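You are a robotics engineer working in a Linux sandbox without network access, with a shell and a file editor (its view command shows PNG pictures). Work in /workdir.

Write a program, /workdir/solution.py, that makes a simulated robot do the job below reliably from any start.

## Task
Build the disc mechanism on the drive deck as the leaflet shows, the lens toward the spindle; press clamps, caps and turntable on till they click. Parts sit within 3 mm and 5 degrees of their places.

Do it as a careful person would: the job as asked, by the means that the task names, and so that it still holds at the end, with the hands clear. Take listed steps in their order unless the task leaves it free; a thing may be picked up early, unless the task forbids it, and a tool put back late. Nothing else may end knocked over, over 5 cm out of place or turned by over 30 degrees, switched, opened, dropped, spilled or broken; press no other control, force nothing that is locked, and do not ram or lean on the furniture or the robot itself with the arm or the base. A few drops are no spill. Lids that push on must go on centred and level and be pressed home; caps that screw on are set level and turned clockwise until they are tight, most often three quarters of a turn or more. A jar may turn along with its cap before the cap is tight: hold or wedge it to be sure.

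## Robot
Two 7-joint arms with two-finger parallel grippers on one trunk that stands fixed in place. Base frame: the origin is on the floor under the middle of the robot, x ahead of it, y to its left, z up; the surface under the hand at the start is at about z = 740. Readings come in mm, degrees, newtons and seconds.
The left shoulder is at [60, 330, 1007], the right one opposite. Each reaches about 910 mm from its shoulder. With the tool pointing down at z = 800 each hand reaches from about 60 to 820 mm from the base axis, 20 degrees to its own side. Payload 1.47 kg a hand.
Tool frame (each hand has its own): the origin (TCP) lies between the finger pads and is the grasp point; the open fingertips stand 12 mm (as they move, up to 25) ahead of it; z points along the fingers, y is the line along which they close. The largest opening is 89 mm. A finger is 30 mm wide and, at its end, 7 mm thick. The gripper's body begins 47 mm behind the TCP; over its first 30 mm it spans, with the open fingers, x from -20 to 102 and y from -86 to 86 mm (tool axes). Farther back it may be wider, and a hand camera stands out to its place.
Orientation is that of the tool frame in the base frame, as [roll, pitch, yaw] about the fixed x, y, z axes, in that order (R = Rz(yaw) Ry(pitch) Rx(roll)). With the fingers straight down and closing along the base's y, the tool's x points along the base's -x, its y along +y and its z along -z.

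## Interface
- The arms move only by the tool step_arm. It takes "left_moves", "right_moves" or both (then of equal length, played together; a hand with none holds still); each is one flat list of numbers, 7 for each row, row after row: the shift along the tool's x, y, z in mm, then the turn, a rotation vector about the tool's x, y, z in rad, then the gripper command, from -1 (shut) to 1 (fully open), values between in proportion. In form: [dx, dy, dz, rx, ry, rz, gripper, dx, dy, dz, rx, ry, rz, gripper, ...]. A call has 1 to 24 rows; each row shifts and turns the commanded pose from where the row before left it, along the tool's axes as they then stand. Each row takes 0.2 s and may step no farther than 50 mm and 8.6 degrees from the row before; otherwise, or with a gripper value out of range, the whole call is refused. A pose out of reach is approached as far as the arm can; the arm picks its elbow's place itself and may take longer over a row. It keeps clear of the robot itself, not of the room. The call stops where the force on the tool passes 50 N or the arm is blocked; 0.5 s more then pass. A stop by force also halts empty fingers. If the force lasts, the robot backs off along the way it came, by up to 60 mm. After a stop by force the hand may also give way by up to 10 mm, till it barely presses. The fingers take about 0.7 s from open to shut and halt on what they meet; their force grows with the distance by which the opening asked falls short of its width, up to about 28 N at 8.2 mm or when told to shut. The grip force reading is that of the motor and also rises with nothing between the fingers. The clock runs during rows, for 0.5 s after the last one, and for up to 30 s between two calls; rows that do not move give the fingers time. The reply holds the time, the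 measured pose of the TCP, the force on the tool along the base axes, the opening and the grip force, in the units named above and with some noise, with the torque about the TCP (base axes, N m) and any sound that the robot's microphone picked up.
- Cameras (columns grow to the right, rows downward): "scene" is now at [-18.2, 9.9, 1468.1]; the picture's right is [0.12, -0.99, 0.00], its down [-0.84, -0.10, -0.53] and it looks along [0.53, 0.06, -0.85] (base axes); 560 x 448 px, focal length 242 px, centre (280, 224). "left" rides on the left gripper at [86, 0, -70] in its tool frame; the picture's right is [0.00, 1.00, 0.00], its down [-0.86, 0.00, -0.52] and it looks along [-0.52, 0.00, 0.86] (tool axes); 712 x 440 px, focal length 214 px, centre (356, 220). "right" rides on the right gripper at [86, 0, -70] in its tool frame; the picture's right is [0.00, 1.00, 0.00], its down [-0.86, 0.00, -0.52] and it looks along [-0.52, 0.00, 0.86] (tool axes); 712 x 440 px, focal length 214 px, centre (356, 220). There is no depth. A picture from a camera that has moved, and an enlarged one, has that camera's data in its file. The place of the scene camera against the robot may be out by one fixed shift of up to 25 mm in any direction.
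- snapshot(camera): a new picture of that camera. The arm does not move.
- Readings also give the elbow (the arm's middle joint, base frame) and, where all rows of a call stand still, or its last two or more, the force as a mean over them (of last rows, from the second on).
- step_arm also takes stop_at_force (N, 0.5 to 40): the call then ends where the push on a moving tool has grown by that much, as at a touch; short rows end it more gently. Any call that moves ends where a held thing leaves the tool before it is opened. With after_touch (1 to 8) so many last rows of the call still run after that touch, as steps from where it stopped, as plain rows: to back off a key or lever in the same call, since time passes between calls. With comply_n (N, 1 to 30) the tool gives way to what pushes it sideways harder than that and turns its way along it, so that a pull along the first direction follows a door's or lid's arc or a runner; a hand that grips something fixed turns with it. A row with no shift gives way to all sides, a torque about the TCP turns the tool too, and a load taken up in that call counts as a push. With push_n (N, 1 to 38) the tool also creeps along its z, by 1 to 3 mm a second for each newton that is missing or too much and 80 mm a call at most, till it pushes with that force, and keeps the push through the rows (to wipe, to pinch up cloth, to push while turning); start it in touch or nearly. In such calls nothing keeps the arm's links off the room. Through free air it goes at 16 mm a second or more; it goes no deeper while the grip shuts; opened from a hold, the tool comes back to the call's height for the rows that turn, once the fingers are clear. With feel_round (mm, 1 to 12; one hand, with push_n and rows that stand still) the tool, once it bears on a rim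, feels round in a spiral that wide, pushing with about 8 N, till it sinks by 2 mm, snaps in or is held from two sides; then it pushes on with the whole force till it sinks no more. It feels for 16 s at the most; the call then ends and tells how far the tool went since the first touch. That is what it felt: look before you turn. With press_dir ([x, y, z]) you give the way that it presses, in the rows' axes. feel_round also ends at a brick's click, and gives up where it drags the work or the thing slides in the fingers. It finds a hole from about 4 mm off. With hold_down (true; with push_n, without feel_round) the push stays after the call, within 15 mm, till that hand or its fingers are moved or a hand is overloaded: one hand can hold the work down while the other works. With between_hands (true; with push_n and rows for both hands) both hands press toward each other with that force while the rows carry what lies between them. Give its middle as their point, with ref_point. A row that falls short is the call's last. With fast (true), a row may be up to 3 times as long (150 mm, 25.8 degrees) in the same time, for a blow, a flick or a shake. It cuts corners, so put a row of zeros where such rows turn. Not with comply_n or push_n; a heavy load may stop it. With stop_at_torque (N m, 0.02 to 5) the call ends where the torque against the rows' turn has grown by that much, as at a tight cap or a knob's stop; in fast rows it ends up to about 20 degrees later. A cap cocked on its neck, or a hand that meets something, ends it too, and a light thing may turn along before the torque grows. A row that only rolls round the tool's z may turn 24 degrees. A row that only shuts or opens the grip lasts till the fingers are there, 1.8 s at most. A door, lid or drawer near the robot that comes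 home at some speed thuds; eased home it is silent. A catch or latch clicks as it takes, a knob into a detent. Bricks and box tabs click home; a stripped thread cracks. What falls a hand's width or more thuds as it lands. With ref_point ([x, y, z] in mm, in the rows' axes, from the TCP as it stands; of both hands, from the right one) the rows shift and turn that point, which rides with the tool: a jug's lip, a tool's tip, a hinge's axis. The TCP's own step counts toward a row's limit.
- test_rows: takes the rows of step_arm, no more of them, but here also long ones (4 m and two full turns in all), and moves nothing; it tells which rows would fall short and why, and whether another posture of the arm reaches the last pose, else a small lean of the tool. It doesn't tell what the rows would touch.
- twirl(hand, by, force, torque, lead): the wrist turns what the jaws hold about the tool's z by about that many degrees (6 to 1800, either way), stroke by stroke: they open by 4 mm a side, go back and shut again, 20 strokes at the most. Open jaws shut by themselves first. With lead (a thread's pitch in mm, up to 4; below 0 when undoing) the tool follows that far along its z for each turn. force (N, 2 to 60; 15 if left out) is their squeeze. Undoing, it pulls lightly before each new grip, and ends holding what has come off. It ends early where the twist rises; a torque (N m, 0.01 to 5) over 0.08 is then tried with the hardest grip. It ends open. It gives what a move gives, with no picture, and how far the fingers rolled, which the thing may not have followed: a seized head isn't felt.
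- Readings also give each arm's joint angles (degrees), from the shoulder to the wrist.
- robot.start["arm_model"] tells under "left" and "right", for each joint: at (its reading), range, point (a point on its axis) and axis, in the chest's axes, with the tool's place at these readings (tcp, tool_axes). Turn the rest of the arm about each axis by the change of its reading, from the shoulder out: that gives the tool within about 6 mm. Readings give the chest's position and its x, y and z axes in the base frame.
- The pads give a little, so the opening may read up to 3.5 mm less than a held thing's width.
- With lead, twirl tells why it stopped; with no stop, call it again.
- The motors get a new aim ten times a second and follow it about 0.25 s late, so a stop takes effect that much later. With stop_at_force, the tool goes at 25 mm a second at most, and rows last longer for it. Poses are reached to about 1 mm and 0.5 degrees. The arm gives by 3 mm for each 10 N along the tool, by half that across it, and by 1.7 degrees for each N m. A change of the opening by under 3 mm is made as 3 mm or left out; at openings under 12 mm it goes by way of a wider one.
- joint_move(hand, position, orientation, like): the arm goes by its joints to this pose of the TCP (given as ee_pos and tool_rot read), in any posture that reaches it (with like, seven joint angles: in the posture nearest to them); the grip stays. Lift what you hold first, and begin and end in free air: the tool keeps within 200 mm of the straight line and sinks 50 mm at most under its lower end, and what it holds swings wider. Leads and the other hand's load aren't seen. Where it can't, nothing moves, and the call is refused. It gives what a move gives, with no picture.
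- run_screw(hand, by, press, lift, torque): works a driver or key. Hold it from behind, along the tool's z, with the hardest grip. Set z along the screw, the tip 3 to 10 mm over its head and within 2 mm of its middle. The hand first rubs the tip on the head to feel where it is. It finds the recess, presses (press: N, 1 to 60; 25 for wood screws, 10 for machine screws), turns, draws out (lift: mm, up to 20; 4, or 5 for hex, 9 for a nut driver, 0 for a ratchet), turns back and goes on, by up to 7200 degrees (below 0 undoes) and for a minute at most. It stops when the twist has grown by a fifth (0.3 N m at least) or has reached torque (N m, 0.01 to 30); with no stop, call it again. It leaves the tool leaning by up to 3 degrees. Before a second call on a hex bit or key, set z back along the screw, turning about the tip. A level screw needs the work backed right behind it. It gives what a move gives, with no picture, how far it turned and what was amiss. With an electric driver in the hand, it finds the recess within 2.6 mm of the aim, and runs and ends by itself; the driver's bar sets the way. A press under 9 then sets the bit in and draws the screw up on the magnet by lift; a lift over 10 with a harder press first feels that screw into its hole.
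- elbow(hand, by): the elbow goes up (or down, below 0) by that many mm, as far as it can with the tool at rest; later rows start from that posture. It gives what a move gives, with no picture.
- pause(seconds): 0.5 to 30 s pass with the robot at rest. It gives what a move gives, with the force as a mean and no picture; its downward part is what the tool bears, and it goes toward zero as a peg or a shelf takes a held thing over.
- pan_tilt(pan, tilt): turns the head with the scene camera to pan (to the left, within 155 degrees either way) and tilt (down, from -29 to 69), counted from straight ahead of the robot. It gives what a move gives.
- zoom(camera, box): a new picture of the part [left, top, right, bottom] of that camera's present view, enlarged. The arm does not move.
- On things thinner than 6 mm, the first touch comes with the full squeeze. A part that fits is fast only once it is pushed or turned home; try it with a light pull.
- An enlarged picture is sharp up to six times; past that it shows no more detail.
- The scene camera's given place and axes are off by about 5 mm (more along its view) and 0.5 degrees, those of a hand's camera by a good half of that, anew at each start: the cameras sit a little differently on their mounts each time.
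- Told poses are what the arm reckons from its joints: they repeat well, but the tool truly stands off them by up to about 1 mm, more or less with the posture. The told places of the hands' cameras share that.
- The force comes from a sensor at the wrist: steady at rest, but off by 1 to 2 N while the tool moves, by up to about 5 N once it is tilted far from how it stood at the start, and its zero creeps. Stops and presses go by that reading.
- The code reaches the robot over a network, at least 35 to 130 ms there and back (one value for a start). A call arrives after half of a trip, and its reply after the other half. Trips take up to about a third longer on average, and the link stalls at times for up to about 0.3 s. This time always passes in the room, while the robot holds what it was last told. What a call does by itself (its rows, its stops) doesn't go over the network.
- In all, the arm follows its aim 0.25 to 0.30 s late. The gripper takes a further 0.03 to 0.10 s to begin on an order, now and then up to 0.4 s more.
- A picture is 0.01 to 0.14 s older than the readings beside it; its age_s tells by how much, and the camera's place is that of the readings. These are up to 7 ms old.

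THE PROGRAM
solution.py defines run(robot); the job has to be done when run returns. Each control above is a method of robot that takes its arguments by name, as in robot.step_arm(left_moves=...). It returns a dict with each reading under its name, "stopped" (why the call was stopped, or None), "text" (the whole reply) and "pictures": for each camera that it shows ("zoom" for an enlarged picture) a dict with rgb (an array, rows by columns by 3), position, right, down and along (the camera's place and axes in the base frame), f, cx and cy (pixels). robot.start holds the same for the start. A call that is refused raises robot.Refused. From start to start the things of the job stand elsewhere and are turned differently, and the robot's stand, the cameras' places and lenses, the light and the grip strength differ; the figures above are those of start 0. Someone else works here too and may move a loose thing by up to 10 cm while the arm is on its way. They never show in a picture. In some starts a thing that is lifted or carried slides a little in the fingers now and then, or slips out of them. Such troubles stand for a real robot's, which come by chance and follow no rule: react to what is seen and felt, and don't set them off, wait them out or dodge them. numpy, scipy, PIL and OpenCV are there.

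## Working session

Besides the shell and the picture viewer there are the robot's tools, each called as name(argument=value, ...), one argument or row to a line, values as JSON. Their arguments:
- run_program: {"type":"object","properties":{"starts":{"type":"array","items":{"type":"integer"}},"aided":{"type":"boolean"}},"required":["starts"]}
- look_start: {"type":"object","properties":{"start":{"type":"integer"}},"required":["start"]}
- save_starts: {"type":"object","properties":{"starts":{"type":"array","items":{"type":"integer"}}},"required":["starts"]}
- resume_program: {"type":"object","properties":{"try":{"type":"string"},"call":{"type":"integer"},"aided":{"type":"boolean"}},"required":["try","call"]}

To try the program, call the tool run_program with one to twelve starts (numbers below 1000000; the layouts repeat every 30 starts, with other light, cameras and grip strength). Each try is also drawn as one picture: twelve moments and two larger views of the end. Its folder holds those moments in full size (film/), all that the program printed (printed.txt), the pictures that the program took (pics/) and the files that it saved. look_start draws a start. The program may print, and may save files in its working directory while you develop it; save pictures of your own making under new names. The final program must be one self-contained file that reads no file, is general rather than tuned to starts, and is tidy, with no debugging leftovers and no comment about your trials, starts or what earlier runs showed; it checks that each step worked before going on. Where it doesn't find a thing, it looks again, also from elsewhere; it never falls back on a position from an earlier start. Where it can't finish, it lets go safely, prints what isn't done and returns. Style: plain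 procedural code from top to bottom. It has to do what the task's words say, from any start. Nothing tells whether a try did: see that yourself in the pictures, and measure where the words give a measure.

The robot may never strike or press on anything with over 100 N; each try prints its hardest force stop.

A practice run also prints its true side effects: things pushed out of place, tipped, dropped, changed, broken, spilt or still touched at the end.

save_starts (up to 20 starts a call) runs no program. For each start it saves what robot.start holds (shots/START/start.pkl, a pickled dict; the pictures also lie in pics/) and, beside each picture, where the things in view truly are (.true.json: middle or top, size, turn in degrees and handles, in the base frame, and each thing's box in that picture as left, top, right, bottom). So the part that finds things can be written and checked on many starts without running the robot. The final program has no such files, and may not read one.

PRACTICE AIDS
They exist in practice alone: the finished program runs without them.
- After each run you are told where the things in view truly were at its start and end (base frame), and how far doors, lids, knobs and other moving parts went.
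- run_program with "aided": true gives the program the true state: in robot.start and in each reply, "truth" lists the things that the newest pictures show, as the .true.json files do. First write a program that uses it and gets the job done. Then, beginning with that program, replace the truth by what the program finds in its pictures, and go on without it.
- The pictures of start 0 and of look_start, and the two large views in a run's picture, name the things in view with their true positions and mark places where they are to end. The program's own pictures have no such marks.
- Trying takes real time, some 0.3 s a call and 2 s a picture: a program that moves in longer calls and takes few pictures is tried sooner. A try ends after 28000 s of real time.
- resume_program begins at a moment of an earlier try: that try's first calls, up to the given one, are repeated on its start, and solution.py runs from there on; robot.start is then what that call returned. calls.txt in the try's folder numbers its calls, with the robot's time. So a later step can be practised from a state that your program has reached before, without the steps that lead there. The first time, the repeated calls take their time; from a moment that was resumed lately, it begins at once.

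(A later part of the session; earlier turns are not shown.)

```bash
cd /workdir && cat src/f_look.py
```

```text
# ---------------------------------------------------------------- looking

HAND_EYE = pose((86, 0, -70), np.array([[0, 1, 0], [-0.856, 0, -0.517], [-0.517, 0, 0.856]]).T)
PICTURE, FOCAL = np.array([712, 440]), 214


def hand_view(hand, picture):
    arm = cell.arms[hand]
    own = shape(finger_solids(finger_gap(hand) - 1) + HAND_BODY[:2], (), 20)
    view = make_view(picture, arm.mount, [(own, tool_pose(hand))])
    view.hand, view.tool = hand, tool_pose(hand)
    return view


def look(hand, point, reach):
    """An enlarged picture of what lies within reach mm of the point."""
    local = place(inverse(tool_pose(hand) @ HAND_EYE), point)
    depth = max(local[2], 20)
    half = np.clip(reach * FOCAL * np.linalg.norm(local) / depth ** 2, 37, 219) * PICTURE / PICTURE[1]
    centre = np.clip(PICTURE / 2 + FOCAL * local[:2] / depth, half, PICTURE - half)
    corners = [int(round(value)) for value in (*(centre - half), *(centre + half))]
    return hand_view(hand, cell.robot.zoom(camera=hand, box=corners)['pictures']['zoom'])


def from_above(view, point, reach, scale):
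    """The view as if the camera looked straight down: a square round the point, with scale pixels a mm."""
    half = int(reach * scale)
    eye = view.camera[:3, 3]
    level = SimpleNamespace(camera=pose(eye, np.diag([1.0, -1, -1])), f=scale * (eye[2] - point[2]), blurred={},
                            centre=half - scale * (point - eye)[:2] * [1, -1], blockers=[], hand=view.hand)
    ticks = np.arange(-half, half + 1) / scale
    ground = point + np.stack(np.meshgrid(ticks, -ticks, [0]), -1)[:, :, 0]
    level.rgb = sample(view, project(view, ground)[0], 0.4 * view.f / np.linalg.norm(point - eye) / scale)
    coarse = ground[::4, ::4]
    seen = in_sight(view, coarse.reshape(-1, 3)).reshape(coarse.shape[:2])
    level.seen = np.kron(ndimage.minimum_filter(seen, 3), np.ones((4, 4)))[:len(ticks), :len(ticks)] > 0
    return level


def charted(view, point, reach, scale=1.0, haze=25):
    """The view from above, with maps of its edges in twelve directions and of each paint; haze hides dark edges."""
    level = from_above(view, point, reach, scale)
    smooth = cv2.GaussianBlur(level.rgb, (0, 0), 0.5)
    dx, dy = cv2.Sobel(smooth, -1, 1, 0) / 4, cv2.Sobel(smooth, -1, 0, 1) / 4
    xx, xy, yy = (dx * dx).sum(2), (dx * dy).sum(2), (dy * dy).sum(2)
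    across = 0.5 * np.arctan2(2 * xy, xx - yy)
    contrast = (xx + yy) / (smooth.mean(2) + haze) ** 2
    strength = level.seen * contrast / (contrast + 0.15 ** 2)
    for a, b, width in BORDERS:
        ends = project(level, place(cell.mat, [a, b]))[0]
        border = cv2.line(np.zeros_like(across), *ends.round().astype(int).tolist(), 1, int(width * scale))
        strength *= 1 - border * (np.cos(across - np.arctan2(*(ends[1] - ends[0])[::-1])) ** 2 < 0.07)
    level.edges = np.array([cv2.GaussianBlur(strength * (np.sin(across - direction) ** 8 - 0.27) / 0.73, (0, 0), 0.6)
                            for direction in np.radians(range(0, 180, 15), dtype=np.float32)])
    telling = np.array([{'steel': 0.15, 'white': 0.6}.get(paint, 1) for paint in PAINTS], np.float32)
    level.paints = level.seen * paint_maps(level.rgb, cell.arms[view.hand].white) * telling[:, None, None]
    return level


def paint_maps(rgb, white):
    """For each paint, how well the colours match it, from -1 to 1."""
    light = np.log((rgb + 8) / (white + 8)).astype(np.float32)
    tones = (light[..., 0] - light[..., 1], light[..., 1] - light[..., 2], light.max(-1))
    maps = []
    for ranges in PAINTS.values():
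        outside = [np.maximum(low - tone, tone - high) / soft for tone, (low, high), soft in zip(tones, ranges, (0.03, 0.04, 0.1))]
        maps.append(1 - np.clip(np.max(outside, axis=0), 0, 2))
    return np.array(maps)


def painted_points(model, eye):
    """Points evenly all over what the eye sees of the model's paint, and which paint each shows."""
    across = aligning(Z, unit(model.middle - eye))[:3, :2]
    grid = np.mgrid[-1:1:15j, -1:1:15j].reshape(2, -1).T
    rays = model.middle - eye + model.radius * grid @ across.T
    hits = cast(model, eye, rays)
    paints = model.paints[hits.argmin(1)]
    met = np.isfinite(hits.min(1)) & (paints >= 0)
    return eye + rays[met] * hits.min(1)[met, None], paints[met]


def summed(maps, layers, pixels, half):
    """The sum of the maps at the pixels, each in its layer, for every shift of them by up to half."""
    corners = np.round(pixels).astype(int) - half
    inside = ((corners >= 0) & (corners < len(maps[0]) - 2 * half)).all(1)
    windows = np.lib.stride_tricks.sliding_window_view(maps, (2 * half + 1, 2 * half + 1), (1, 2))
    return windows[layers[inside], corners[inside, 1], corners[inside, 0]].sum(0)


def slide(levels, model, frame, reach):
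    """Slide the model over the charted views by up to reach mm. Gives the best score and its pose."""
    scale = np.mean([level.f / project(level, place(frame, model.middle))[1] for level in levels])
    half, score = int(reach * scale), 0
    for level in levels:
        eye = place(inverse(frame), level.camera[:3, 3])
        edges = visible_edges(model, eye)
        pixels = project(level, place(frame, edges[:, :3]))[0]
        along = project(level, place(frame, edges[:, :3] + edges[:, 3:]))[0] - pixels
        directions = np.round(np.degrees(np.arctan2(along[:, 1], along[:, 0])) / 15).astype(int) % 12
        apart = np.unique(pixels // 2.5 @ [1, 4096], return_index=True)[1]
        evidence = summed(level.edges, directions[apart], pixels[apart], half)
        if model is SHAPES['rail']:  # a line that runs on past both ends is something else
            onward = np.diff(project(level, place(frame, [-15 * Z, 15 * Z]))[0], axis=0)
            ends = [(side, apart[side * edges[apart, 2] > 12]) for side in (-1, 1)]
            past = [summed(level.edges, directions[end], pixels[end] + side * onward, half) for side, end in ends]
            evidence -= 2.5 * np.maximum(np.maximum(*past), 0)
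        points, paints = painted_points(model, eye)
        colour = summed(level.paints, paints, project(level, place(frame, points))[0], half)
        score = score + evidence / np.sqrt(len(apart)) + 0.4 * colour / np.sqrt(max(len(paints), 1))
    row, column = np.unravel_index(score.argmax(), score.shape)
    return score.max() / len(levels), shift((column - half) / scale, (half - row) / scale) @ frame


def best_slide(levels, model, frames, reach):
    return max((slide(levels, model, frame, reach) for frame in frames), key=lambda found: found[0])


def best_rectangle(views, test, centre, reach, size, headings, scale):
    """The level rectangle of this size, near the centre, that best marks off what passes the test."""
    evidence = 0
    for view in views:
        level = from_above(view, centre, reach + max(size) / 2, scale)
        ticks = (np.arange(len(level.rgb)) - len(level.rgb) // 2) / scale
        ground = centre + np.stack(np.meshgrid(ticks, -ticks, [0]), -1)[:, :, 0]
        evidence = evidence + (level.seen * test(level.rgb, ground)).astype(np.float32)
    half = int((np.hypot(*size) / 2 + 20) * scale)
    ticks = np.arange(-half, half + 1) / scale
    grid = np.stack(np.meshgrid(ticks, -ticks, [0]), -1)[:, :, 0]
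    found = []
    for degrees in headings:
        outside = (np.abs(place(turn(Z, -degrees), grid)[..., :2]) - np.array(size) / 2).max(2)
        kernel = np.where(outside < 0, 1, np.where(outside < 16, -1, 0)).astype(np.float32)
        score = cv2.filter2D(evidence, -1, kernel, borderType=cv2.BORDER_CONSTANT)
        found.append((score.max(), degrees, ground.reshape(-1, 3)[score.argmax()]))
    _, degrees, position = max(found, key=lambda entry: entry[0])
    return pose(position) @ turn(Z, degrees)


def greyish(rgb, brighter_than):
    return (np.ptp(rgb, axis=-1) < 0.27 * rgb.max(-1)) & (rgb.mean(-1) > brighter_than)


def lying_flat(frame, slack=30.0):
    """What is known of a thing that lies on the table at about this pose."""
    return frame, firmness((slack, slack, 0.02), (0.005, 0.005, 10))


def find_mat(views):
    """Find the mat, and take its grey as each camera's white."""
    frame = best_rectangle(views, lambda rgb, _: 2 * greyish(rgb, 80) - 1, np.array([500, 0, MAT_Z]), 260,
                           (320, 760), range(-30, 31), 0.25)
    top = shape(box(-160, 160, -380, 380, -0.2, 0), (), 8)
    cell.mat, support = fit(views, top, frame, (10, 8, 6, 4, 3, 2, 2), lying_flat(frame))
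    points = place(cell.mat, surface_points(box(-140, 140, -360, 360, 0, 0.1), 10))
    for hand in HANDS:
        colours = np.vstack([sample(v, project(v, points[in_sight(v, points)])[0][None], 1)[0] for v in views if v.hand == hand])
        cell.arms[hand].white = np.median(colours[greyish(colours, 80)], axis=0)
    return support > 0.3


def find_leaflet(views):
    def paper(rgb, ground):
        return (2 * greyish(rgb, 90) - 1) * (place(inverse(cell.mat), ground)[..., 0] > 166)
    foot = best_rectangle(views, paper, place(cell.mat, [220, 50, -3]), 130, (16, 420),
                          heading(cell.mat) + np.arange(-14, 15), 0.5) @ shift(x=-8)
    frame = foot @ turn(Y, LEAFLET_LEAN)
    cell.leaflet = fit(views, LEAFLET, frame, (6, 4, 3, 2), lying_flat(frame, 5))[0]


def find_deck(views):
    """Find the deck roughly; which way round it stands is left to a closer look."""
    def dark(rgb, ground):
        return (2 * (rgb.mean(-1) < 85) - 1) * (np.abs(place(inverse(cell.mat), ground)[..., 0]) < 190)
    put_deck(best_rectangle(views, dark, cell.mat[:3, 3] + 16 * Z, 260, (216, 136), range(0, 180, 3), 0.35))


def viewpoints(hand, point, height, back, but=None):
    """Reachable poses, from all sides, with the camera this high over the point and this far back from it."""
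    poses = [pose(point) @ turn(Z, degrees) @ shift(86 - back, 0, height - 70) @ DOWN for degrees in range(0, 360, 30)]
    return [tool for tool in poses if within_reach(hand, tool, but)]


def deck_in_views(views, frame, reaches=(2, 1.5, 1, 0.7, 0.5, 0.3, 0.2, 0.15)):
    """The deck's pose as these views of one hand show it, and how well they bear it out."""
    covers = [(SHAPES[part.kind], part.frame) for part in cell.parts if part.frame is not None]
    return fit([hiding(view, covers) for view in views], DECK, frame, reaches, (frame, firmness(4, 0.7)))


def refine_mount(hand):
    """Work out how the camera sits on the hand from all its sightings of the deck."""
    arm = cell.arms[hand]

    def misfit(values):
        mount = nudged(np.eye(4), values[:6])
        errors = [values[:6] / np.r_[[3.0] * 3, [0.006] * 3]]
        for camera, seen in arm.sightings:
            deck = nudged(cell.deck, np.r_[values[6:8], 0, 0, 0, values[8]])
            errors.append(offset(camera @ mount @ seen, deck) / np.r_[[0.4] * 3, [0.002] * 3])
        return np.concatenate(errors)

    values = least_squares(misfit, np.zeros(9), x_scale=np.r_[1, 1, 1, [0.003] * 3, 1, 1, 0.003], loss='soft_l1').x
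    arm.mount = nudged(np.eye(4), values[:6])
    put_deck(nudged(cell.deck, np.r_[values[6:8], 0, 0, 0, values[8]]))


def put_deck(frame):
    """Take this pose, set flat on the mat, as the deck's; the parts in their seats go with it."""
    cell.deck = shift(*frame[:2, 3], MAT_Z) @ turn(Z, heading(frame))
    for part in cell.parts:
        if part.seat is not None:
            part.frame = cell.deck @ part.seat


def study_deck(hand):
    """Look at the deck from several sides, to place it exactly and to calibrate the hand's camera."""
    arm = cell.arms[hand]
    middle = place(cell.deck, 20 * Z)
    stations = viewpoints(hand, middle, 190, 60)
    stations.sort(key=lambda tool: posture(hand, tool)[6])
    arm.sightings = []
    for index in sorted(set(np.linspace(0, len(stations) - 1, min(4, len(stations))).round().astype(int))):
        if not travel(hand, stations[index]):
            continue
        hold_still()
        level = charted(look(hand, middle, 150), middle, 190, 0.8)
        turns = range(-1, 2) if arm.sightings else [*range(-6, 7), *range(174, 187)]
        guesses = [raised(cell.deck @ turn(Z, degrees), z) for degrees in turns for z in range(-9, 10, 3)]
        rough = best_slide([level], DECK, guesses, 30)[1]
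        views = [look(hand, place(rough, [x, 0, 25]), 75) for x in (-55, 55)]
        frame, support = deck_in_views(views, rough)
        note('deck', hand, support, offset(frame, cell.deck), offset(frame, rough))
        if support > 0.5:
            put_deck(frame)
            arm.sightings.append((views[0].camera @ inverse(arm.mount), inverse(views[0].camera) @ frame))
            refine_mount(hand)
    return len(arm.sightings) >= 2
```

```bash
cd /workdir && cat src/g_find.py
```

```text
# ---------------------------------------------------------------- finding the parts

def set_on(model, frame, position, height):
    """The pose, turned as the frame is, with the model's middle over the position and its foot at this height."""
    turned = pose(axes=frame[:3, :3])
    return shift(*(position - place(turned, model.middle))[:2], height - place(turned, model.points)[:, 2].min()) @ turned


def on_deck(position):
    local = place(inverse(cell.deck), position)
    return local[2] > 19 and (np.abs(local[:2]) < DECK.high[:2]).all()


def grounds_near(kind, position, reach):
    """The slopes and heights at which such a part may lie near the position: flat, or tipped over the mat's edge."""
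    if on_deck(position):
        return [(np.eye(4), MAT_Z + level) for level in DECK_LEVELS]
    radius, local = SHAPES[kind].radius, place(inverse(cell.mat), position)
    beyond = np.abs(local[:2]) - MAT.high[:2]
    grounds = [(np.eye(4), height) for height, there in ((MAT_Z, beyond.max() < reach), (TABLE_Z, beyond.max() > -reach)) if there]
    for axis in (0, 1):
        if abs(beyond[axis] - radius / 2) < reach + radius and kind != 'rail':
            hinge = np.cross(Z, np.sign(local[axis]) * cell.mat[:3, axis])
            grounds += [(turn(hinge, degrees), TABLE_Z) for degrees in (12, 22, 33)]
    return grounds


def resting_poses(kind, position, reach, lies):
    return [set_on(SHAPES[kind], slope @ turn(Z, degrees) @ attitude, position, height)
            for slope, height in grounds_near(kind, position, reach) for attitude, yaws in lies for degrees in yaws]


def middle_of(kind, frame):
    return place(frame, SHAPES[kind].middle)


def rests(kind, frame, slack):
    """Whether the part could lie in this pose: by itself, or leaning on the mat, a stand or the deck."""
    points = place(frame, SHAPES[kind].points)
    if on_deck(middle_of(kind, frame)):
        seated = [(SHAPES[part.kind], part.frame) for part in cell.parts if part.seat is not None]
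        return abs(room_for(points, [(DECK_TOP, cell.deck), (DECK_BODY, cell.deck)] + seated)) < slack + 1
    middle = place(inverse(cell.mat), middle_of(kind, frame))
    on_mat = points[:, 2].min() > MAT_Z - 1
    if middle[0] < -205 or points[:, 2].min() < TABLE_Z - slack or on_mat and (np.abs(middle[:2]) > MAT.high[:2] + slack).any():
        return False
    apart = room_for(points, [(STANDS, cell.mat), (DECK_BODY, cell.deck)] + [(MAT, cell.mat)] * (not on_mat))
    attitudes = LIES[kind] + (RARELY_LIES[kind] if kind != 'rail' else [])
    return apart > -slack and (apart < slack or any(abs(frame[2, 2] - attitude[2, 2]) < 1e-3 for attitude, _ in attitudes))


def likeness(views, kind, frame):
    """The share of the part's paint that the views show where the pose puts it."""
    matches = [np.ones(1)]
    for view in views:
        points, paints = painted_points(SHAPES[kind], place(inverse(frame), view.camera[:3, 3]))
        seen = in_sight(view, place(frame, points))
        if seen.any():
            maps = paint_maps(sample(view, project(view, place(frame, points[seen]))[0], 1), cell.arms[view.hand].white)
            matches.append(maps[paints[seen], np.arange(seen.sum())] > 0)
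    return np.concatenate(matches).mean()


def candidates(views, kinds, rare):
    """For each kind, the (score, pose, view) of the places on the table that look most like it."""
    found = {kind: [] for kind in kinds}
    for x in range(-168, 200, 64):
        for y in range(-440, 510, 64):
            centre = place(cell.mat, [x, y, 0])
            square = place(cell.mat, [x, y, 0] + surface_points(box(-60, 60, -60, 60, 0, 20), 20))
            view = max(views, key=lambda v: in_sight(v, square).mean() - 0.002 * np.linalg.norm(v.camera[:3, 3] - centre))
            level = charted(view, centre, 110)
            shown = ndimage.uniform_filter(level.paints[:, 55:-55, 55:-55], (1, 4, 4)).max((1, 2)) > 0.5
            for kind in kinds:
                model = SHAPES[kind]
                if level.seen.any() and (kind not in MARK or shown[list(PAINTS).index(MARK[kind])]):
                    lies = LIES[kind] + RARELY_LIES[kind] * rare
                    slid = [slide([level], model, frame, 38) for frame in resting_poses(kind, centre, 32, lies)]
                    found[kind] += [(score, frame, view) for score, frame in slid if rests(kind, frame, 3.5)]
    for kind, entries in found.items():
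        found[kind] = []
        for entry in sorted(entries, key=lambda entry: -entry[0]):
            if len(found[kind]) < 6 and all(np.linalg.norm(middle_of(kind, entry[1]) - middle_of(kind, kept[1])) > 18 for kept in found[kind]):
                found[kind].append(entry)
    return found


def hiding(view, items):
    """The view with more things that hide what lies behind them."""
    return SimpleNamespace(**{**vars(view), 'blockers': view.blockers + list(items)})


def locate(views, kind, position, reach, tumbles=0):
    """The score and best pose of such a part within reach of the position, with so many leaning poses tried too."""
    model = SHAPES[kind]
    twins = [(model, part.frame) for part in cell.parts if part.kind == kind and part.seat is not None]
    levels = [charted(hiding(view, twins), position, 2 * model.radius + reach + 5 + 20 * on_deck(position), 1.2,
                      130 if on_deck(position) else 25) for view in views]
    found = []
    for lies, doubt in ((LIES, 0), (RARELY_LIES, 0.1 if kind == 'rail' or on_deck(position) else 1)):
        slid = sorted((slide(levels, model, frame, reach) for frame in resting_poses(kind, position, reach, lies[kind])),
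                      key=lambda entry: -entry[0])
        found += [(score - doubt - 2 * (not rests(kind, frame, 2.5)), score, frame) for score, frame in slid[:40]]
    found.sort(key=lambda entry: -entry[0])
    chance = np.random.default_rng(0)
    for trial, size in enumerate(np.geomspace(1, 0.1, tumbles)):
        index = trial % 6
        step = size * chance.normal(size=6) * [0, 0, 5, 0.4, 0.4, 0.15]
        score, frame = slide(levels, model, nudged(found[index][2] @ pose(model.middle), step) @ pose(-model.middle), 6)
        if score - 0.3 > found[index][0] and rests(kind, frame, 2.5):
            found[index] = (score - 0.3, score, frame)
    return max(found, key=lambda entry: entry[0])[1:]


def spot_taken(kind, frame, but):
    """Whether a part in this pose would lie in something else that is known."""
    model = SHAPES[kind]
    core = place(frame, model.middle + 0.6 * (model.points - model.middle))
    return room_for(np.vstack([core, middle_of(kind, frame)]), things(but)) < -3.5 * on_deck(middle_of(kind, frame))


def mistrust(kind, frame):
    """What is taken off the score at a place where closer looks have not found such a part."""
    return 0.8 * sum(np.linalg.norm((middle_of(kind, frame) - blank)[:2]) < 20 for blank in cell.blanks[kind])


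def identify(views, rare):
    """Forget the parts that the views show to be gone, and give those without a pose the best places found."""
    views = [hiding(view, [(DECK_BLOCK, cell.deck), (LEAFLET, cell.leaflet)]) for view in views]
    for part in cell.parts:
        if part.frame is not None and not on_deck(middle_of(part.kind, part.frame)):
            showing = [view for view in views if in_sight(view, place(part.frame, SHAPES[part.kind].points)).all()]
            if showing and all(locate([view], part.kind, middle_of(part.kind, part.frame), 10)[0] < LEAST_SCORE[part.kind] for view in showing):
                part.frame = None
    missing = [part for part in cell.parts if part.frame is None]
    for kind, entries in candidates(views, [kind for kind in LEAST_SCORE if any(part.kind == kind for part in missing)], rare).items():
        located = [locate([view], kind, middle_of(kind, frame), 7) for _, frame, view in entries if not spot_taken(kind, frame, None)]
        for score, frame in sorted(located, key=lambda found: mistrust(kind, found[1]) - found[0]):
            free = [part for part in missing if part.kind == kind and part.frame is None]
            note('candidate', kind, score, frame, spot_taken(kind, frame, None))
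            if free and score - mistrust(kind, frame) > LEAST_SCORE[kind] and not spot_taken(kind, frame, None):
                free[0].frame = frame


def sweep(hand, higher=0):
    """Pictures of this hand's side of the table, strip by strip."""
    views = []
    set_opening(hand, FULL_GAP)
    for y in np.arange(-375, 430, 133)[::SIDE[hand]]:
        tool = cell.mat @ shift(-10, y, 0) @ turn(Z, -90 * SIDE[hand]) @ shift(50 - higher, 0, 220 + higher / 2) @ DOWN
        if SIDE[hand] * place(cell.mat, y * Y)[1] > 0 and travel(hand, tool):
            hold_still()
            views += [look(hand, place(cell.mat, [x, y, 0]), 105) for x in (-100, 85)]
            keep('tile', views[-2:])
    return views


def levelled(kind, frame):
    """The pose set flat on the mat or the table; None where the part plainly does not lie so."""
    middle = middle_of(kind, frame)
    for attitude, _ in LIES[kind] + [UPRIGHT] * (kind != 'rail'):
        if kind in ('clamp', 'pickup') or abs(attitude[2, 2]) > 0.9:
            axis, wanted = frame[:3, :3] @ attitude[2, :3], Z
        else:
            axis, wanted = frame[:3, 2], frame[:3, 2] * [1, 1, 0]
        for height in (MAT_Z, TABLE_Z):
            flat = set_on(SHAPES[kind], aligning(axis, wanted) @ frame, middle, height)
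            if angle(axis, wanted) < 3.5 and abs(middle_of(kind, flat)[2] - middle[2]) < 2.5:
                return flat
    return None


def stereo_views(hand, point, reach, facing):
    """Two close pictures of a place, taken side by side with the tool turned about as in facing."""
    for height in (150, 190, 240):
        for degrees in sorted(range(-150, 181, 30), key=abs):
            middle = shift(*point[:2], MAT_Z + 35 * on_deck(point)) @ turn(Z, heading(facing) + 180 + degrees) @ shift(60, 0, height - 70) @ DOWN
            pair = [middle @ shift(y=y) for y in (-50, 50)]
            pair.sort(key=lambda tool: np.linalg.norm(tool[:3, 3] - cell.arms[hand].aim[:3, 3]))
            fingers = finger_points(cell.arms[hand].opening)
            if all(room_for(place(tool, fingers), things()) > 8 and within_reach(hand, tool) for tool in (*pair, middle)):
                if not travel(hand, pair[0]):
                    continue
                hold_still()
                first = look(hand, point, reach)
                move(hand, pair[1], 34)
                hold_still()
                return [first, look(hand, point, reach)]
    return []


def examine(hand, part, facing):
    """Look closely at where the part should lie and take its exact pose. Tells whether it is there."""
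    kind, model, position = part.kind, SHAPES[part.kind], middle_of(part.kind, part.frame)
    views = stereo_views(hand, position, model.radius + 22, facing) or stereo_views(other(hand), position, model.radius + 22, facing)
    keep('examine', views, kind=kind, position=position)
    for tumbles in (1200,) if on_deck(position) else (0, 1200):
        if views:
            score, rough = locate(views, kind, position, 16, tumbles)
            frame, support = fit(views, model, rough, known=(rough, firmness(2, 5)))
            note('examine', kind, score, support, likeness(views, kind, frame), frame, offset(frame, rough), tumbles)
            if score > LEAST_SCORE[kind] and support > (0.25 if tumbles else 0.4) and not spot_taken(kind, frame, part):
                flat = levelled(kind, frame)
                part.frame = frame if flat is None else fit(views, model, flat, (1, 0.7, 0.5, 0.3), lying_flat(flat, 3))[0]
                return True
    cell.blanks[kind].append(position)
    return False


def search_views(part, views):
    keep('search', views)
    for rare in (False, True):
        if views and part.frame is None:
            identify(views, rare)


def views_round(hand, position):
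    """Pictures from high up of all that lies round a place."""
    arm = cell.arms[hand]
    set_opening(hand, FULL_GAP)
    stations = viewpoints(hand, np.r_[position[:2], MAT_Z], 290, 0) or viewpoints(hand, np.r_[position[:2], MAT_Z], 260, 100)
    if not stations or not travel(hand, min(stations, key=lambda tool: angle(tool[:3, 0], arm.aim[:3, 0]))):
        return []
    hold_still()
    return [look(hand, position + side * arm.aim[:3, 0], 100) for side in (-60, 60)]


def search_deck(hand, part):
    """Look for a part that may have fallen on the deck."""
    found = []
    for x in (-58, 58):
        middle = place(cell.deck, [x, 0, 30])
        views = stereo_views(hand, middle, 85, cell.arms[hand].aim) or stereo_views(other(hand), middle, 85, DOWN)
        keep('searchdeck', views, kind=part.kind, x=x)
        if views:
            found += [locate(views, part.kind, place(cell.deck, [x + dx, y, 30]), 36) for dx in (-28, 28) for y in (-48, 0, 48)]
    for score, frame in sorted(found, key=lambda entry: mistrust(part.kind, entry[1]) - entry[0])[:1]:
        note('tumbled', score, frame)
        if score - mistrust(part.kind, frame) > 0.7 * LEAST_SCORE[part.kind]:
            part.frame = frame


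def search_for(hand, part, near):
    """Look for a part that is not where it was: round that place first, then on the deck and all over the table."""
    part.frame = None
    if near is not None:
        search_views(part, views_round(hand, near))
    if part.frame is None and part.lifted:
        search_deck(hand, part)
    for side in (hand, other(hand)):
        if part.frame is None:
            search_views(part, sweep(side, 0 if near is not None else 60))
    note('searched', part.kind, part.frame)
```

```bash
cd /workdir && cat src/h_plan.py
```

```text
# ---------------------------------------------------------------- choosing grips

def finger_room(tool, gaps, but):
    """The room that the fingers have at these openings, at the pose and on the way in to it."""
    points = np.vstack([finger_points(gap) for gap in gaps])
    points = place(tool, np.vstack([points, *[finger_points(max(gaps))[::2] - back * Z for back in (14, 30)]]))
    return room_for(points, things(but), 6), over_ground(points)


def strain(hand, tool, but):
    """How awkward the pose is for the arm; inf where it has no room or cannot reach."""
    if not within_reach(hand, tool, but) or not within_reach(hand, raised(tool @ shift(z=-25), 30), but):
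        return np.inf
    joints = posture(hand, tool)
    return abs(joints[6]) / 150 + abs(joints[4]) / 40 + max(0, 55 - joints[3]) / 8


def over_origin(height, width, aside, pitch):
    """The tool over the origin, moved aside and pitched about its lower corner, which is at this height."""
    corner = -15 * np.sign(pitch)
    return shift(aside, 0, height) @ DOWN @ shift(x=corner) @ turn(Y, pitch) @ shift(-corner, 0, -tip_ahead(width))


def upright_grips(kind):
    """The grips from above, each with the tool's pose in the part's frame; pitched ones reach nearer and farther."""
    upright = turn(Y, -90) if kind == 'rail' else np.eye(4)
    ways = [(6, 0), (11, 0), (20, 0), (30, 0), (40, 0)] if kind == 'rail' else [(7, 0), (11.5, 0), (8, -10), (10, -20)]
    ways = [(0, 0)] + [(side * aside, side * pitch) for aside, pitch in ways for side in (-1, 1)]
    return [SimpleNamespace(tool=upright @ turn(Z, degrees) @ over_origin(height, width, aside, pitch),
                            width=width, cost=abs(aside) / 3 + abs(pitch) / 5 + 5 * rank)
            for rank, (width, height, yaws) in enumerate(HOLDS[kind]) for degrees in yaws for aside, pitch in ways]


def crossings(kind, frame):
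    """Where fingers can close across a part that lies anyhow: direction, width and height along its axis."""
    if kind == 'rail':
        found = [(frame[:3, 2], 75, 0)]
    elif kind == 'clamp':
        found = [(frame[:3, 1], 50, 2), (frame[:3, 2], 14, 7), (frame[:3, 0], 9, 5)]
    elif kind == 'pickup':
        found = [(frame[:3, 0], 28, 9), (frame[:3, 1], 52, 10)]
    else:
        widest, hold = max(SHAPES[kind].cones, key=lambda cone: cone[2] + cone[4]), HOLDS[kind][0]
        places = [(2 * widest[2], (widest[3] + widest[5]) / 2)] + [(hold[0], hold[1] + 5)] * int(hold[0] < 2 * widest[2])
        on_end = abs(frame[2, 2]) > 0.99
        across = frame[:3, 0] if on_end else unit(np.cross(frame[:3, 2], Z))
        found = [(turn(frame[:3, 2], degrees)[:3, :3] @ across, *spot)
                 for degrees in range(0, 180, 30 if on_end else 180) for spot in places]
    return [(side * across, width, height) for across, width, height in found for side in (-1, 1) if abs(across[2]) < 0.5]


def deepest(tool, width, obstacles, margin):
    """How far, up to 7 mm, the fingers can go on from this pose and stay this much over the ground."""
    fingers, depth = np.vstack([finger_points(width)[::3], finger_points(width + 5)]), 7
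    while depth > 0:
        points = place(tool @ shift(z=depth), fingers)
        lack = -over_ground(points - margin * Z)
        lack = lack if lack > 0 else 1 - room_for(place(tool @ shift(z=depth), finger_points(width + 5)), obstacles, 2)
        if lack <= 0:
            break
        depth -= max(lack, 0.3)
    return depth


def righting_grips(part, frame):
    """Grips across a part that leans or lies on its side or head, such that tilting the tool stands it up."""
    kind, grips = part.kind, []
    obstacles = [(SHAPES[kind], frame)] + things(part)
    for across, width, height in crossings(kind, frame):
        forward = unit(np.cross(across, -Z))
        above = pose(place(frame, height * Z), np.column_stack([forward, across, np.cross(forward, across)]))
        for pitch, aside in [(0, 13.5), (0, -13.5), (15, 11.5), *product((0, -15, -30), (11.5, 8, 0, -8, -11.5))]:
            tool = above @ turn(Y, pitch) @ shift(aside, 0, -tip_ahead(width))
            depth = deepest(tool, width, obstacles, 0.3 if kind == 'rail' else 1.2)
            if depth > (1 if kind == 'rail' else 2):
                grip = SimpleNamespace(tool=inverse(frame) @ tool @ shift(z=depth), width=width)
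                grip.cost = (setting_down(kind, inverse(grip.tool), width)[0] + 4 / depth
                             + abs(aside) / 8 * (kind != 'clamp') + 4 * (abs(aside) > 12))
                grips.append(grip)
    return grips


def setting_down(kind, held, width):
    """How to set down a part that is held in this pose, as nearly upright as the hand can tilt without dropping it.

    Gives the cost of the tilt and drop that are left, and the tool's pose over a spot at the origin.
    """
    points, found = place(held, SHAPES[kind].points), []
    for pitch in range(-30, 61, 5):
        tool = DOWN @ turn(Y, pitch)
        up = tool[2, :3]
        lowest_finger, lowest_part = (finger_points(width) @ up).min(), (points @ up).min()
        tilt = abs(angle(held[:3, 2], up) - 90 * (kind == 'rail'))
        found.append((tilt / 5 + 1.5 * max(0, lowest_part - lowest_finger) + abs(pitch) / 200,
                      shift(*-middle_of(kind, tool @ held)[:2], -min(lowest_finger, lowest_part)) @ tool))
    return min(found, key=lambda entry: entry[0])


def seat_poses(kind, seat):
    """All the poses in which the part is home, in the deck's frame."""
    yaws = {'pickup': [0], 'rail': [0, 180], 'clamp': [0, 180]}.get(kind, ALL_ROUND)
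    return [pose(seat[:3, 3]) @ turn(Z, degrees) @ pose(axes=seat[:3, :3]) for degrees in yaws]


def release_gap(width):
    return max(width + 5, 12.5)


def drop_gap(width):
    return min(width + 12, FULL_GAP)


def best_seating(hand, part, seat, grip):
    """The cost of setting the part in with this grip, and the part's pose on the deck for that."""
    found = []
    for home in seat_poses(part.kind, seat):
        key = (hand, *(home @ grip.tool)[:3].round(2).ravel())
        if key not in cell.seatings:
            tool = cell.deck @ home @ grip.tool
            room = finger_room(tool, (grip.width, release_gap(grip.width)), part)[0]
            cell.seatings[key] = 6 / room + strain(hand, tool, part) if room > 0.4 else np.inf
        found.append((cell.seatings[key], home))
    return min(found, key=lambda entry: entry[0])


def best_taking(hand, part, tool, width):
    """The cost of taking the part with the tool in this pose, and the opening to come down with."""
    found = []
    for spare in (12, 8, 5):
        opening = min(max(width + spare, 12.5), FULL_GAP)
        room, height = finger_room(tool, (width, opening), part)
        if room > 0.8 and height > (-0.9 if part.kind == 'rail' else 0.3):
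            found.append((8 / room + (16 / spare if width > 4 else spare / 4), opening))
    if not found:
        return np.inf, None
    return min(found)[0] + strain(hand, tool, part), min(found)[1]


def past_trouble(part, hand, tool):
    """The cost that earlier failures lay on this hand, and on grips like this one."""
    return sum(1.5 + 3 * (angle(tool[:3, 1], failed[:3, 1]) < 25) for failed_hand, failed in part.failed if failed_hand == hand)


def choose_grip(part, frame, seat):
    """The best way to take the part from this pose: straight to its seat, or else to set it down better first."""
    upright = [grip for grip in upright_grips(part.kind) if (frame @ grip.tool)[2, 2] < -0.75]
    best = SimpleNamespace(cost=np.inf)
    for direct in (True, False) if seat is not None else (False,):
        detour = 0 if direct else 12
        grips = upright + ([] if direct or best.cost < detour else righting_grips(part, frame))
        for grip, hand in product(sorted(grips, key=lambda grip: grip.cost), HANDS):
            tool = frame @ grip.tool
            cost = detour + grip.cost + cell.arms[hand].parked + past_trouble(part, hand, tool)
            if cost + 3.5 > best.cost or np.linalg.norm(from_shoulder(hand, tool[:3, 3])[:2]) > 820:
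                continue
            seating, home = best_seating(hand, part, seat, grip) if direct else (1, None)
            taking, opening = best_taking(hand, part, tool, grip.width) if cost + seating + 2.5 < best.cost else (np.inf, None)
            if cost + seating + taking < best.cost:
                best = SimpleNamespace(cost=cost + seating + taking, hand=hand, tool=grip.tool, width=grip.width,
                                       opening=opening, home=home)
    return best if best.cost < np.inf else None


def free_spots(hand, part, held, width):
    """Poses of the tool, each with its strain, that set the part down on free places of the mat, near and roomy ones first."""
    over_spot, tried = setting_down(part.kind, held, width)[1], []
    spots = place(cell.mat, np.mgrid[-130:131:10, -350:351:10, 0:1].reshape(3, -1).T)
    room = np.min([distances(model, place(inverse(frame), spots + 5 * Z)) for model, frame in things(part)], axis=0)
    for index in np.argsort(np.linalg.norm(spots - part.frame[:3, 3], axis=1) - 10 * np.minimum(room, 60)):
        if room[index] > SHAPES[part.kind].radius + 6 and all(np.linalg.norm(spots[index] - spot) > 35 for spot in tried):
            tried.append(spots[index])
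            tools = [pose(spots[index]) @ turn(Z, degrees) @ over_spot for degrees in ALL_ROUND]
            rated = [(strain(hand, tool, part), tool) for tool in tools if finger_room(tool, (width, drop_gap(width)), part)[0] > 4]
            rated = sorted((entry for entry in rated if entry[0] < np.inf), key=lambda entry: entry[0])
            while rated:
                yield rated[0]
                rated = [entry for entry in rated if angle(entry[1][:3, 1], rated[0][1][:3, 1]) > 80]


def best_spots(hand, part, held, width, seat):
    """Poses of the tool that set the part down such that it is well taken again, the best first."""
    found, onward = [], {}
    for cost, tool in free_spots(hand, part, held, width):
        frame = landed(part.kind, tool @ held)
        key = tuple(frame[:3, 0 if part.kind in ('clamp', 'pickup') else 2:].round(1).ravel())
        if key not in onward:
            onward[key] = choose_grip(part, frame, seat)
        if onward[key]:
            found.append((cost + onward[key].cost, tool))
        if len(found) > 2 and min(entry[0] for entry in found) < 12 + len(onward):
            break
    return [tool for _, tool in sorted(found, key=lambda entry: entry[0])]


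def landed(kind, frame):
    """Where a part that is let go in this pose should come to lie."""
    axis = frame[:3, 2]
    resting = aligning(axis, axis * (Z if abs(axis[2]) > 0.7 else 1 - Z)) @ frame
    if kind == 'rail':
        resting = aligning(resting[:3, 0], -Z) @ resting
    return set_on(SHAPES[kind], resting, middle_of(kind, frame), MAT_Z)
```

```bash
cd /workdir && cat src/i_handle.py src/z_run.py src/devtail.py
```

```text
# ---------------------------------------------------------------- handling the parts

GIVE = 0.3  # mm by which the arm gives for each newton along the tool
SLIDES = [(0, 0, 0), (0, 4, 0), (0, 8, 0), (0, -4, 0), (4, 0, 0), (-4, 0, 0), (8, 0, 0), (-8, 0, 0),
          (0, 0, 12), (0, 0, -12), (0, 0, 25), (0, 0, -25)]  # how a part may have moved in the fingers: x, z and pitch


def still_held(hand):
    arm = cell.arms[hand]
    return max(arm.width - 4.5, 0.7) < finger_gap(hand) < arm.width + 3


def upward_force(hand):
    return cell.reading[hand + '_force'][2]


def push(hand, force, **options):
    """Push straight down with this force, and ease off again."""
    arm = cell.arms[hand]
    play(hand, [arm.aim] * 5, push_n=force, press_dir=(-arm.aim[2, :3]).tolist(), **options)
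    note('pressed', force, tool_pose(hand)[2, 3], cell.reading[hand + '_force'], cell.clicked)
    reached = tool_pose(hand)
    arm.aim = raised(reached, -GIVE * upward_force(hand))
    move(hand, reached)


def let_go(hand, gap, back):
    """Open the fingers and draw them away along this direction."""
    arm = cell.arms[hand]
    set_opening(hand, gap)
    arm.holds = None
    move(hand, pose(32 * back) @ arm.aim, 10)
    arm.aim = tool_pose(hand)


def take(part, plan):
    """Come down on the part, grip it and lift it. Tells whether it is in the fingers."""
    hand, arm, model = plan.hand, cell.arms[plan.hand], SHAPES[part.kind]
    set_opening(hand, plan.opening)
    if not travel(hand, part.frame @ plan.tool @ shift(z=-30)):
        note('no way to the part')
        return False
    hold_still()
    view = look(hand, middle_of(part.kind, part.frame), model.radius + 8)
    frame, support = fit([view], model, part.frame, (1.4, 1, 0.7, 0.5, 0.3), (part.frame, firmness((1.5, 1.5, 0.05), 0.3)))
    note('last look', support, offset(frame, part.frame))
    keep('last', [view], kind=part.kind, frame=frame)
    if support < 0.3 - 0.04 * len(part.failed):
        return False
    part.frame = pose(frame[:3, 3], part.frame[:3, :3])
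    goal = part.frame @ plan.tool
    settle(hand, goal @ shift(z=-20))
    unloaded = upward_force(hand)
    move(hand, arm.aim @ shift(z=20), 5, stop_at_force=6)
    note('down', offset(tool_pose(hand), goal), cell.reading[hand + '_force'])
    if place(inverse(tool_pose(hand)), goal[:3, 3])[2] > 1.8:
        move(hand, arm.aim @ shift(z=-30))
        return False
    for _ in range(8 * (plan.width == 4)):  # a rail is caught only with the fingertips on the ground
        if upward_force(hand) - unloaded < 5:
            move(hand, arm.aim @ shift(z=0.8))
    arm.grip = pose(place(inverse(tool_pose(hand)), goal[:3, 3]) * [1, 0, 1]) @ inverse(plan.tool)
    arm.holds, arm.width, arm.taken_at = part, plan.width, goal
    set_opening(hand, 0)
    note('gripped', finger_gap(hand), cell.reading[hand + '_finger_force'], cell.reading[hand + '_force'])
    if still_held(hand) and move(hand, raised(arm.aim, 26), 7) and still_held(hand):
        return True
    let_go(hand, plan.opening, -goal[:3, 2])
    return False


def set_down(hand, part, tools):
    """Set the held part down from the first of these tool poses that works, or else where it was taken."""
    arm = cell.arms[hand]
    for tool in tools[:4] + [arm.taken_at]:
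        note('set down', tool, posture(hand, tool))
        if travel(hand, raised(tool, 15)):
            move(hand, raised(tool, -3), 3, stop_at_force=3)
            note('touch', offset(tool_pose(hand), tool), cell.reading[hand + '_force'])
        if not still_held(hand) or np.linalg.norm(offset(tool_pose(hand), tool)[:3]) < 8:
            break
    else:
        move(hand, raised(arm.aim, TABLE_Z - arm.aim[2, 3]), 5, stop_at_force=3)
    move(hand, raised(arm.aim, 0.7))
    part.frame = landed(part.kind, tool_pose(hand) @ arm.grip)
    let_go(hand, drop_gap(arm.width), Z)


def sight_in_hand(hand, part):
    """Measure how the part sits in the fingers, where it may have slid. Tells whether it was made out."""
    arm, model, tool = cell.arms[hand], SHAPES[part.kind], tool_pose(hand)
    view = look(hand, middle_of(part.kind, tool @ arm.grip), model.radius + 12)
    pad = shift(z=tip_ahead(arm.width) - 4)
    found = [fit_rail(view, tool @ arm.grip)] if part.kind == 'rail' else []
    for x, z, pitch in SLIDES * (part.kind != 'rail'):
        guess = tool @ shift(x, 0, z) @ pad @ turn(Y, pitch) @ inverse(pad) @ arm.grip
        frame, support = fit([view], model, guess, known=(guess, firmness((2, 0.5, 0.5), (0.1, 2, 0.1), tool[:3, :3])))
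        found.append((frame, support - 0.08 * bool(found)))
    frame, support = max(found, key=lambda entry: entry[1])
    note('in hand', [found[0][1], support], offset(inverse(tool) @ frame, arm.grip))
    keep('held', [view], kind=part.kind, frame=frame)
    if support > 0.3:
        arm.grip = inverse(tool) @ frame
    part.frame = tool @ arm.grip
    return support > 0.3


def sight_deck(hand, point):
    """Look at the deck, closest round the point, and follow its drift. Gives the views and its pose in them, or None."""
    middle = place(cell.deck, 20 * Z)
    views = [look(hand, point, 55), look(hand, middle, 125)]
    deck, support = deck_in_views(views, cell.deck)
    if support < 0.55:
        guesses = [cell.deck @ turn(Z, degrees) for degrees in range(-5, 6)]
        rough = best_slide([charted(views[1], middle, 190, 0.8)], DECK, guesses, 20)[1]
        deck, support = max((deck, support), deck_in_views(views, rough), key=lambda entry: entry[1])
    note('deck', support, offset(deck, cell.deck))
    keep('deck', views, deck=deck)
    cell.deck_seen = support > 0.45
    if cell.deck_seen:
        put_deck(deck)
    return views, deck if cell.deck_seen else None


def line_up(hand, part, home, entry):
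    """Bring the held part just over its place on the deck. Gives the tool's pose with the part home, or None."""
    arm = cell.arms[hand]
    hold_still()
    if not still_held(hand) or not sight_in_hand(hand, part):
        return None
    deck = sight_deck(hand, place(cell.deck, home[:3, 3]))[1]
    if deck is None:
        return None
    held = home @ inverse(arm.grip)
    if angle(held[:3, 2], -Z) > 28 or finger_room(cell.deck @ held, (arm.width,), part)[0] < -0.7:
        return None
    return deck @ held if settle(hand, raised(deck @ held, entry + 2.5)) else None


def lower(hand, goal, slack):
    """Lower the held part onto its seat, feeling round where it stands on a rim. Tells whether it is down."""
    arm = cell.arms[hand]

    def height():
        return tool_pose(hand)[2, 3] - goal[2, 3]

    move(hand, raised(arm.aim, -height() - 2), 3, stop_at_force=6)
    note('lowered', offset(tool_pose(hand), goal), cell.reading[hand + '_force'])
    if height() > slack and still_held(hand):
        push(hand, 12, feel_round=4)
        note('felt', offset(tool_pose(hand), goal))
    return height() < slack + 0.8 and np.linalg.norm(offset(tool_pose(hand), goal)[:2]) < 4.5


def sits(hand, part, home):
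    """Look whether the part sits in its place on the deck, and not on top of it."""
    hold_still()
    views, deck = sight_deck(hand, place(cell.deck, home[:3, 3]))
    if deck is None:
        return False
    if part.kind == 'rail':
        found = [fit_rail(views[0], deck @ home)]
    else:
        guesses = [raised(deck @ home, height) for height in (0, 3, 6)]
        found = [fit(views, SHAPES[part.kind], guess, (1.4, 1, 0.7, 0.5, 0.3), (guess, firmness(0.5, 1))) for guess in guesses]
    frame, support = found[0]
    error = offset(frame, deck @ home)
    note('sits', [entry[1] for entry in found], error)
    keep('placed', views[:1], kind=part.kind, frame=frame)
    higher = any(rival > support + 0.05 and np.linalg.norm(offset(pose_found, frame)[:3]) > 2 for pose_found, rival in found)
    return support > 0.35 and not higher and np.linalg.norm(error[:3]) < 2.3 and np.linalg.norm(error[3:]) < np.radians(3)


def press_on_top(hand, part):
    """Press the part home with the tips of the shut fingers, harder and harder till it clicks."""
    top = place(part.frame, SHAPES[part.kind].high * Z)
    tools = [pose(top) @ turn(Z, heading(cell.arms[hand].aim) + 180 + degrees) @ over_origin(0, 0, aside, pitch)
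             for aside, pitch in ((0, 0), (-14, 12)) for degrees in sorted(range(-150, 181, 30), key=abs)]
    for hand, tool in product((hand, other(hand)), tools):
        if strain(hand, tool, part) < np.inf and finger_room(tool, (0,), part)[0] > 1 and travel(hand, raised(tool, 10)):
            set_opening(hand, 0)
            settle(hand, raised(tool, 8))
            move(hand, raised(cell.arms[hand].aim, -10), 3, stop_at_force=5)
            for force in (27, 38):
                if not cell.clicked:
                    push(hand, force)
            let_go(hand, 0, Z)
            return


def set_in(hand, part, home, entry):
    """Carry the held part to its place, lower it, press it if it clicks, and let go. Tells whether it sits."""
    arm = cell.arms[hand]
    if not travel(hand, raised(cell.deck @ home, entry + 10) @ inverse(arm.grip)):
        note('no way to the seat')
        return False
    for _ in range(2):
        goal = line_up(hand, part, home, entry)
        if goal is None:
            return False
        if lower(hand, goal, 2.2 if part.kind in CLICKS else 0.9) or cell.clicked:
            break
        move(hand, raised(arm.aim, goal[2, 3] + entry + 10 - arm.aim[2, 3]), 5)
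    else:
        return False
    if part.kind in CLICKS and still_held(hand) and not cell.clicked:
        push(hand, 18)
    in_place = still_held(hand)
    let_go(hand, release_gap(arm.width), Z)
    part.frame = cell.deck @ home
    if part.kind not in CLICKS:
        return sits(hand, part, home)
    if in_place and not cell.clicked:
        press_on_top(hand, part)
    return cell.clicked


def carry(part, plan, seat, entry):
    """Take the part by this plan, to its seat or to a better place. Tells whether it sits."""
    hand, arm, tried = plan.hand, cell.arms[plan.hand], (plan.hand, part.frame @ plan.tool)
    note('plan', hand, plan.cost, plan.opening, plan.home is not None, part.frame @ plan.tool)
    spots = best_spots(hand, part, inverse(plan.tool), plan.width, seat) if plan.home is None else None
    part.lifted = True
    if spots == [] or not take(part, plan):
        part.failed.append(tried)
        return False
    if plan.home is not None:
        if set_in(hand, part, plan.home, entry):
            part.seat = plan.home
            return True
        part.failed.append(tried)
    if arm.holds and still_held(hand):
        set_down(hand, part, spots or best_spots(hand, part, arm.grip, arm.width, seat))
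    elif arm.holds:
        note('LOST', tool_pose(hand))
        part.frame, arm.holds = landed(part.kind, tool_pose(hand) @ arm.grip), None
    if on_deck(middle_of(part.kind, part.frame) + 25 * Z) and not on_deck(middle_of(part.kind, part.frame)):
        part.frame = raised(part.frame, 25)
    return False


def found_home(part, seat):
    """The seat's pose in which the part was last seen to lie, pressed home or not; None if it lies elsewhere."""
    local = inverse(cell.deck) @ part.frame
    for home in seat_poses(part.kind, seat):
        turned = max(angle(local[:3, axis], home[:3, axis]) for axis in ((1, 2) if part.kind in ('clamp', 'pickup') else (2,)))
        away = offset(local, home)
        if np.linalg.norm(away[:2]) < 2 and (away[2] < 4 and turned < 9 if part.kind in CLICKS else away[2] < 1.5 and turned < 3):
            return home
    return None


def make_room(hand, part):
    """Take the nearest loose part away from one that the fingers cannot get at."""
    def apart(neighbour):
        return room_for(place(part.frame, SHAPES[part.kind].points), [(SHAPES[neighbour.kind], neighbour.frame)], 60)

    loose = [neighbour for neighbour in cell.parts if neighbour is not part and neighbour.seat is None and neighbour.frame is not None]
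    for neighbour in sorted(loose, key=apart)[:1]:
        if apart(neighbour) < 45 and examine(hand, neighbour, cell.arms[hand].aim):
            plan = choose_grip(neighbour, neighbour.frame, None)
            if plan:
                carry(neighbour, plan, None, 0)


def next_part(kind):
    """The loose part of this kind to go for: one that lies on the deck, or else one that has given little trouble."""
    def rank(part):
        return (1, 0) if part.frame is None else (-int(on_deck(middle_of(kind, part.frame))), len(part.failed) // 4)
    return min((part for part in cell.parts if part.kind == kind and part.seat is None), key=rank)


def assemble(kind, seat, entry):
    """Find a part of this kind and put it in its seat, trying anew after a mishap. Tells whether it sits."""
    cell.clicked, cell.seatings = False, {}
    for attempt in range(16):
        if not cell.deck_seen and not get_bearings():
            return False
        part = next_part(kind)
        if part.frame is None:
            search_for(HANDS[0], part, None)
        if part.frame is None:
            return False
        position, plan = middle_of(kind, part.frame), choose_grip(part, part.frame, seat)
        hand, facing = (plan.hand, part.frame @ plan.tool) if plan else (HANDS[int(position[1] < 0)], DOWN)
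        if attempt % 4 == 3:
            identify(views_round(hand, position), True)
        if part.frame is None or not examine(hand, part, facing):
            search_for(hand, part, position)
            continue
        home = found_home(part, seat)
        if home is not None and kind in CLICKS and not cell.clicked:
            press_on_top(hand, part)
        if home is not None and (cell.clicked or kind not in CLICKS):
            part.seat = home
            return True
        plan = choose_grip(part, part.frame, seat)
        if plan is None:
            note('no plan')
            make_room(hand, part)
        elif carry(part, plan, seat, entry):
            return True
    return False


# ---------------------------------------------------------------- the job

def begin(robot):
    cell.robot, cell.reading, cell.clicked = robot, robot.start, False
    cell.mat, cell.deck, cell.leaflet, cell.deck_seen = None, None, None, False
    cell.arms, cell.seatings, cell.blanks = {}, {}, {kind: [] for kind in SHAPES}
    cell.parts = [SimpleNamespace(kind=kind, frame=None, seat=None, lifted=False, failed=[]) for kind, _, _ in STEPS]
    chest = pose(robot.start['chest position'], np.array(robot.start['chest axes']).T)
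    for hand in HANDS:
        model = robot.start['arm_model'][hand]
        cell.arms[hand] = SimpleNamespace(
            chest=chest, joints=np.radians(model['at']), points=np.array(model['point']), axes=unit(np.array(model['axis'])),
            tool=pose(model['tcp'], np.array(model['tool_axes']).T), aim=tool_pose(hand), opening=FULL_GAP, parked=False,
            mount=np.eye(4), sightings=[], white=np.ones(3), holds=None, grip=None, width=0, taken_at=None)


def both_views():
    hold_still()
    return [hand_view(hand, cell.robot.snapshot(camera=hand)['pictures'][hand]) for hand in HANDS]


def get_bearings():
    """Find mat, leaflet and deck, looking again from further out till each hand has made out the deck."""
    views = both_views()
    if cell.mat is None:
        find_mat(views)
    for outward in (0, 12, -12):
        for hand in HANDS[::-1]:
            move(hand, raised(cell.arms[hand].aim, max(0, 900 - cell.arms[hand].aim[2, 3])))
            swing_clear(hand, READY + outward * np.array([0, 1, 0, -1, 0, 0, 1]))
            cell.arms[hand].parked = False
        views += both_views()
        keep('overview', views)
        if find_mat(views):
            find_leaflet(views)
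            find_deck(views)
            cell.deck_seen = any([study_deck(hand) for hand in HANDS])
        if cell.deck_seen:
            break
    return cell.deck_seen


def build(steps):
    """Do the steps in their order. Gives those that are left undone."""
    for index, (kind, seat, entry) in enumerate(steps):
        keep('step', [])
        done = assemble(kind, seat, entry)
        note('STEP', kind, done)
        if not done:
            return steps[index:]
    return []


def run(robot):
    begin(robot)
    undone = STEPS
    if get_bearings():
        identify([view for hand in HANDS[::-1] for view in sweep(hand)], False)
        undone = build(STEPS)
    for hand in HANDS:
        park(hand)
    print('Not fitted: ' + ', '.join(kind for kind, _, _ in undone) if undone else 'The mechanism is built.')


import pickle as _pk, time as _tm, copy as _cp, os as _os
_T0 = _tm.time(); _N = [0]
def _fmt(a):
    if isinstance(a, (float, np.floating)): return '%.2f' % a
    if isinstance(a, np.ndarray) and a.shape == (4, 4): return 'pose(%s z%s h%.1f)' % (_fmt(a[:3, 3]), _fmt(a[:3, 2]), heading(a))
    if isinstance(a, np.ndarray) and a.shape == (6,): return '[%s | %s]' % (' '.join('%.2f' % v for v in a[:3]), ' '.join('%.2f' % v for v in np.degrees(a[3:])))
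    if isinstance(a, (np.ndarray, list, tuple)): return '[' + ' '.join(_fmt(v) for v in a) + ']'
    return str(a)
def note(*args):
    with open('log.txt', 'a') as f: f.write('%.0f/c%d/k%d ' % (_tm.time() - _T0, _CALLS[0], _N[0]) + ' '.join(_fmt(a) for a in args) + '\n')
def keep(tag, views, **extra):
    vs = [SimpleNamespace(**{**vars(v), 'blurred': {}, 'rgb': cv2.imencode('.jpg', v.rgb, [cv2.IMWRITE_JPEG_QUALITY, 96, cv2.IMWRITE_JPEG_SAMPLING_FACTOR, cv2.IMWRITE_JPEG_SAMPLING_FACTOR_444])[1]}) for v in views]
    state = {k: v for k, v in vars(cell).items() if k not in ('robot', 'reading')}
    state['reading'] = {k: v for k, v in cell.reading.items() if k != 'pictures'}
    _N[0] += 1
    _os.makedirs('keep', exist_ok=True)
    _pk.dump(dict(tag=tag, views=vs, state=state, call=_CALLS[0], **extra), open('keep/%03d_%s.pkl' % (_N[0], tag), 'wb'))
class _Spy:
    """logs every call that stops or says something unusual"""
    def __init__(self, robot): self._r = robot; self.start = robot.start; self.Refused = robot.Refused
    def __getattr__(self, name):
        f = getattr(self._r, name)
        def call(**k):
            _CALLS[0] += 1
            try: r = f(**k)
            except self._r.Refused as e:
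                note('  !refused', name, str(e)[:300]); raise
            if name not in ('zoom', 'snapshot'):
                extra = [l for l in r['text'].splitlines() if l.strip() and not l.startswith(('clock', 'left_', 'right_', 'chest', 'head pan', 'stops so far', 'stopped')) and 'joints allow' not in l]
                if r.get('stopped') or extra: note('  !call %d' % _CALLS[0], name, str(r.get('stopped')).split('; the commanded')[0].replace('the force on the tool changed by as much as was asked', 'touch'), ' / '.join(extra)[:400])
            if r.get('truth'): _TRUTH[:] = r['truth']
            return r
        return call
_CALLS = [0]; _TRUTH = []
_begin = begin
def begin(robot): _begin(_Spy(robot))
```

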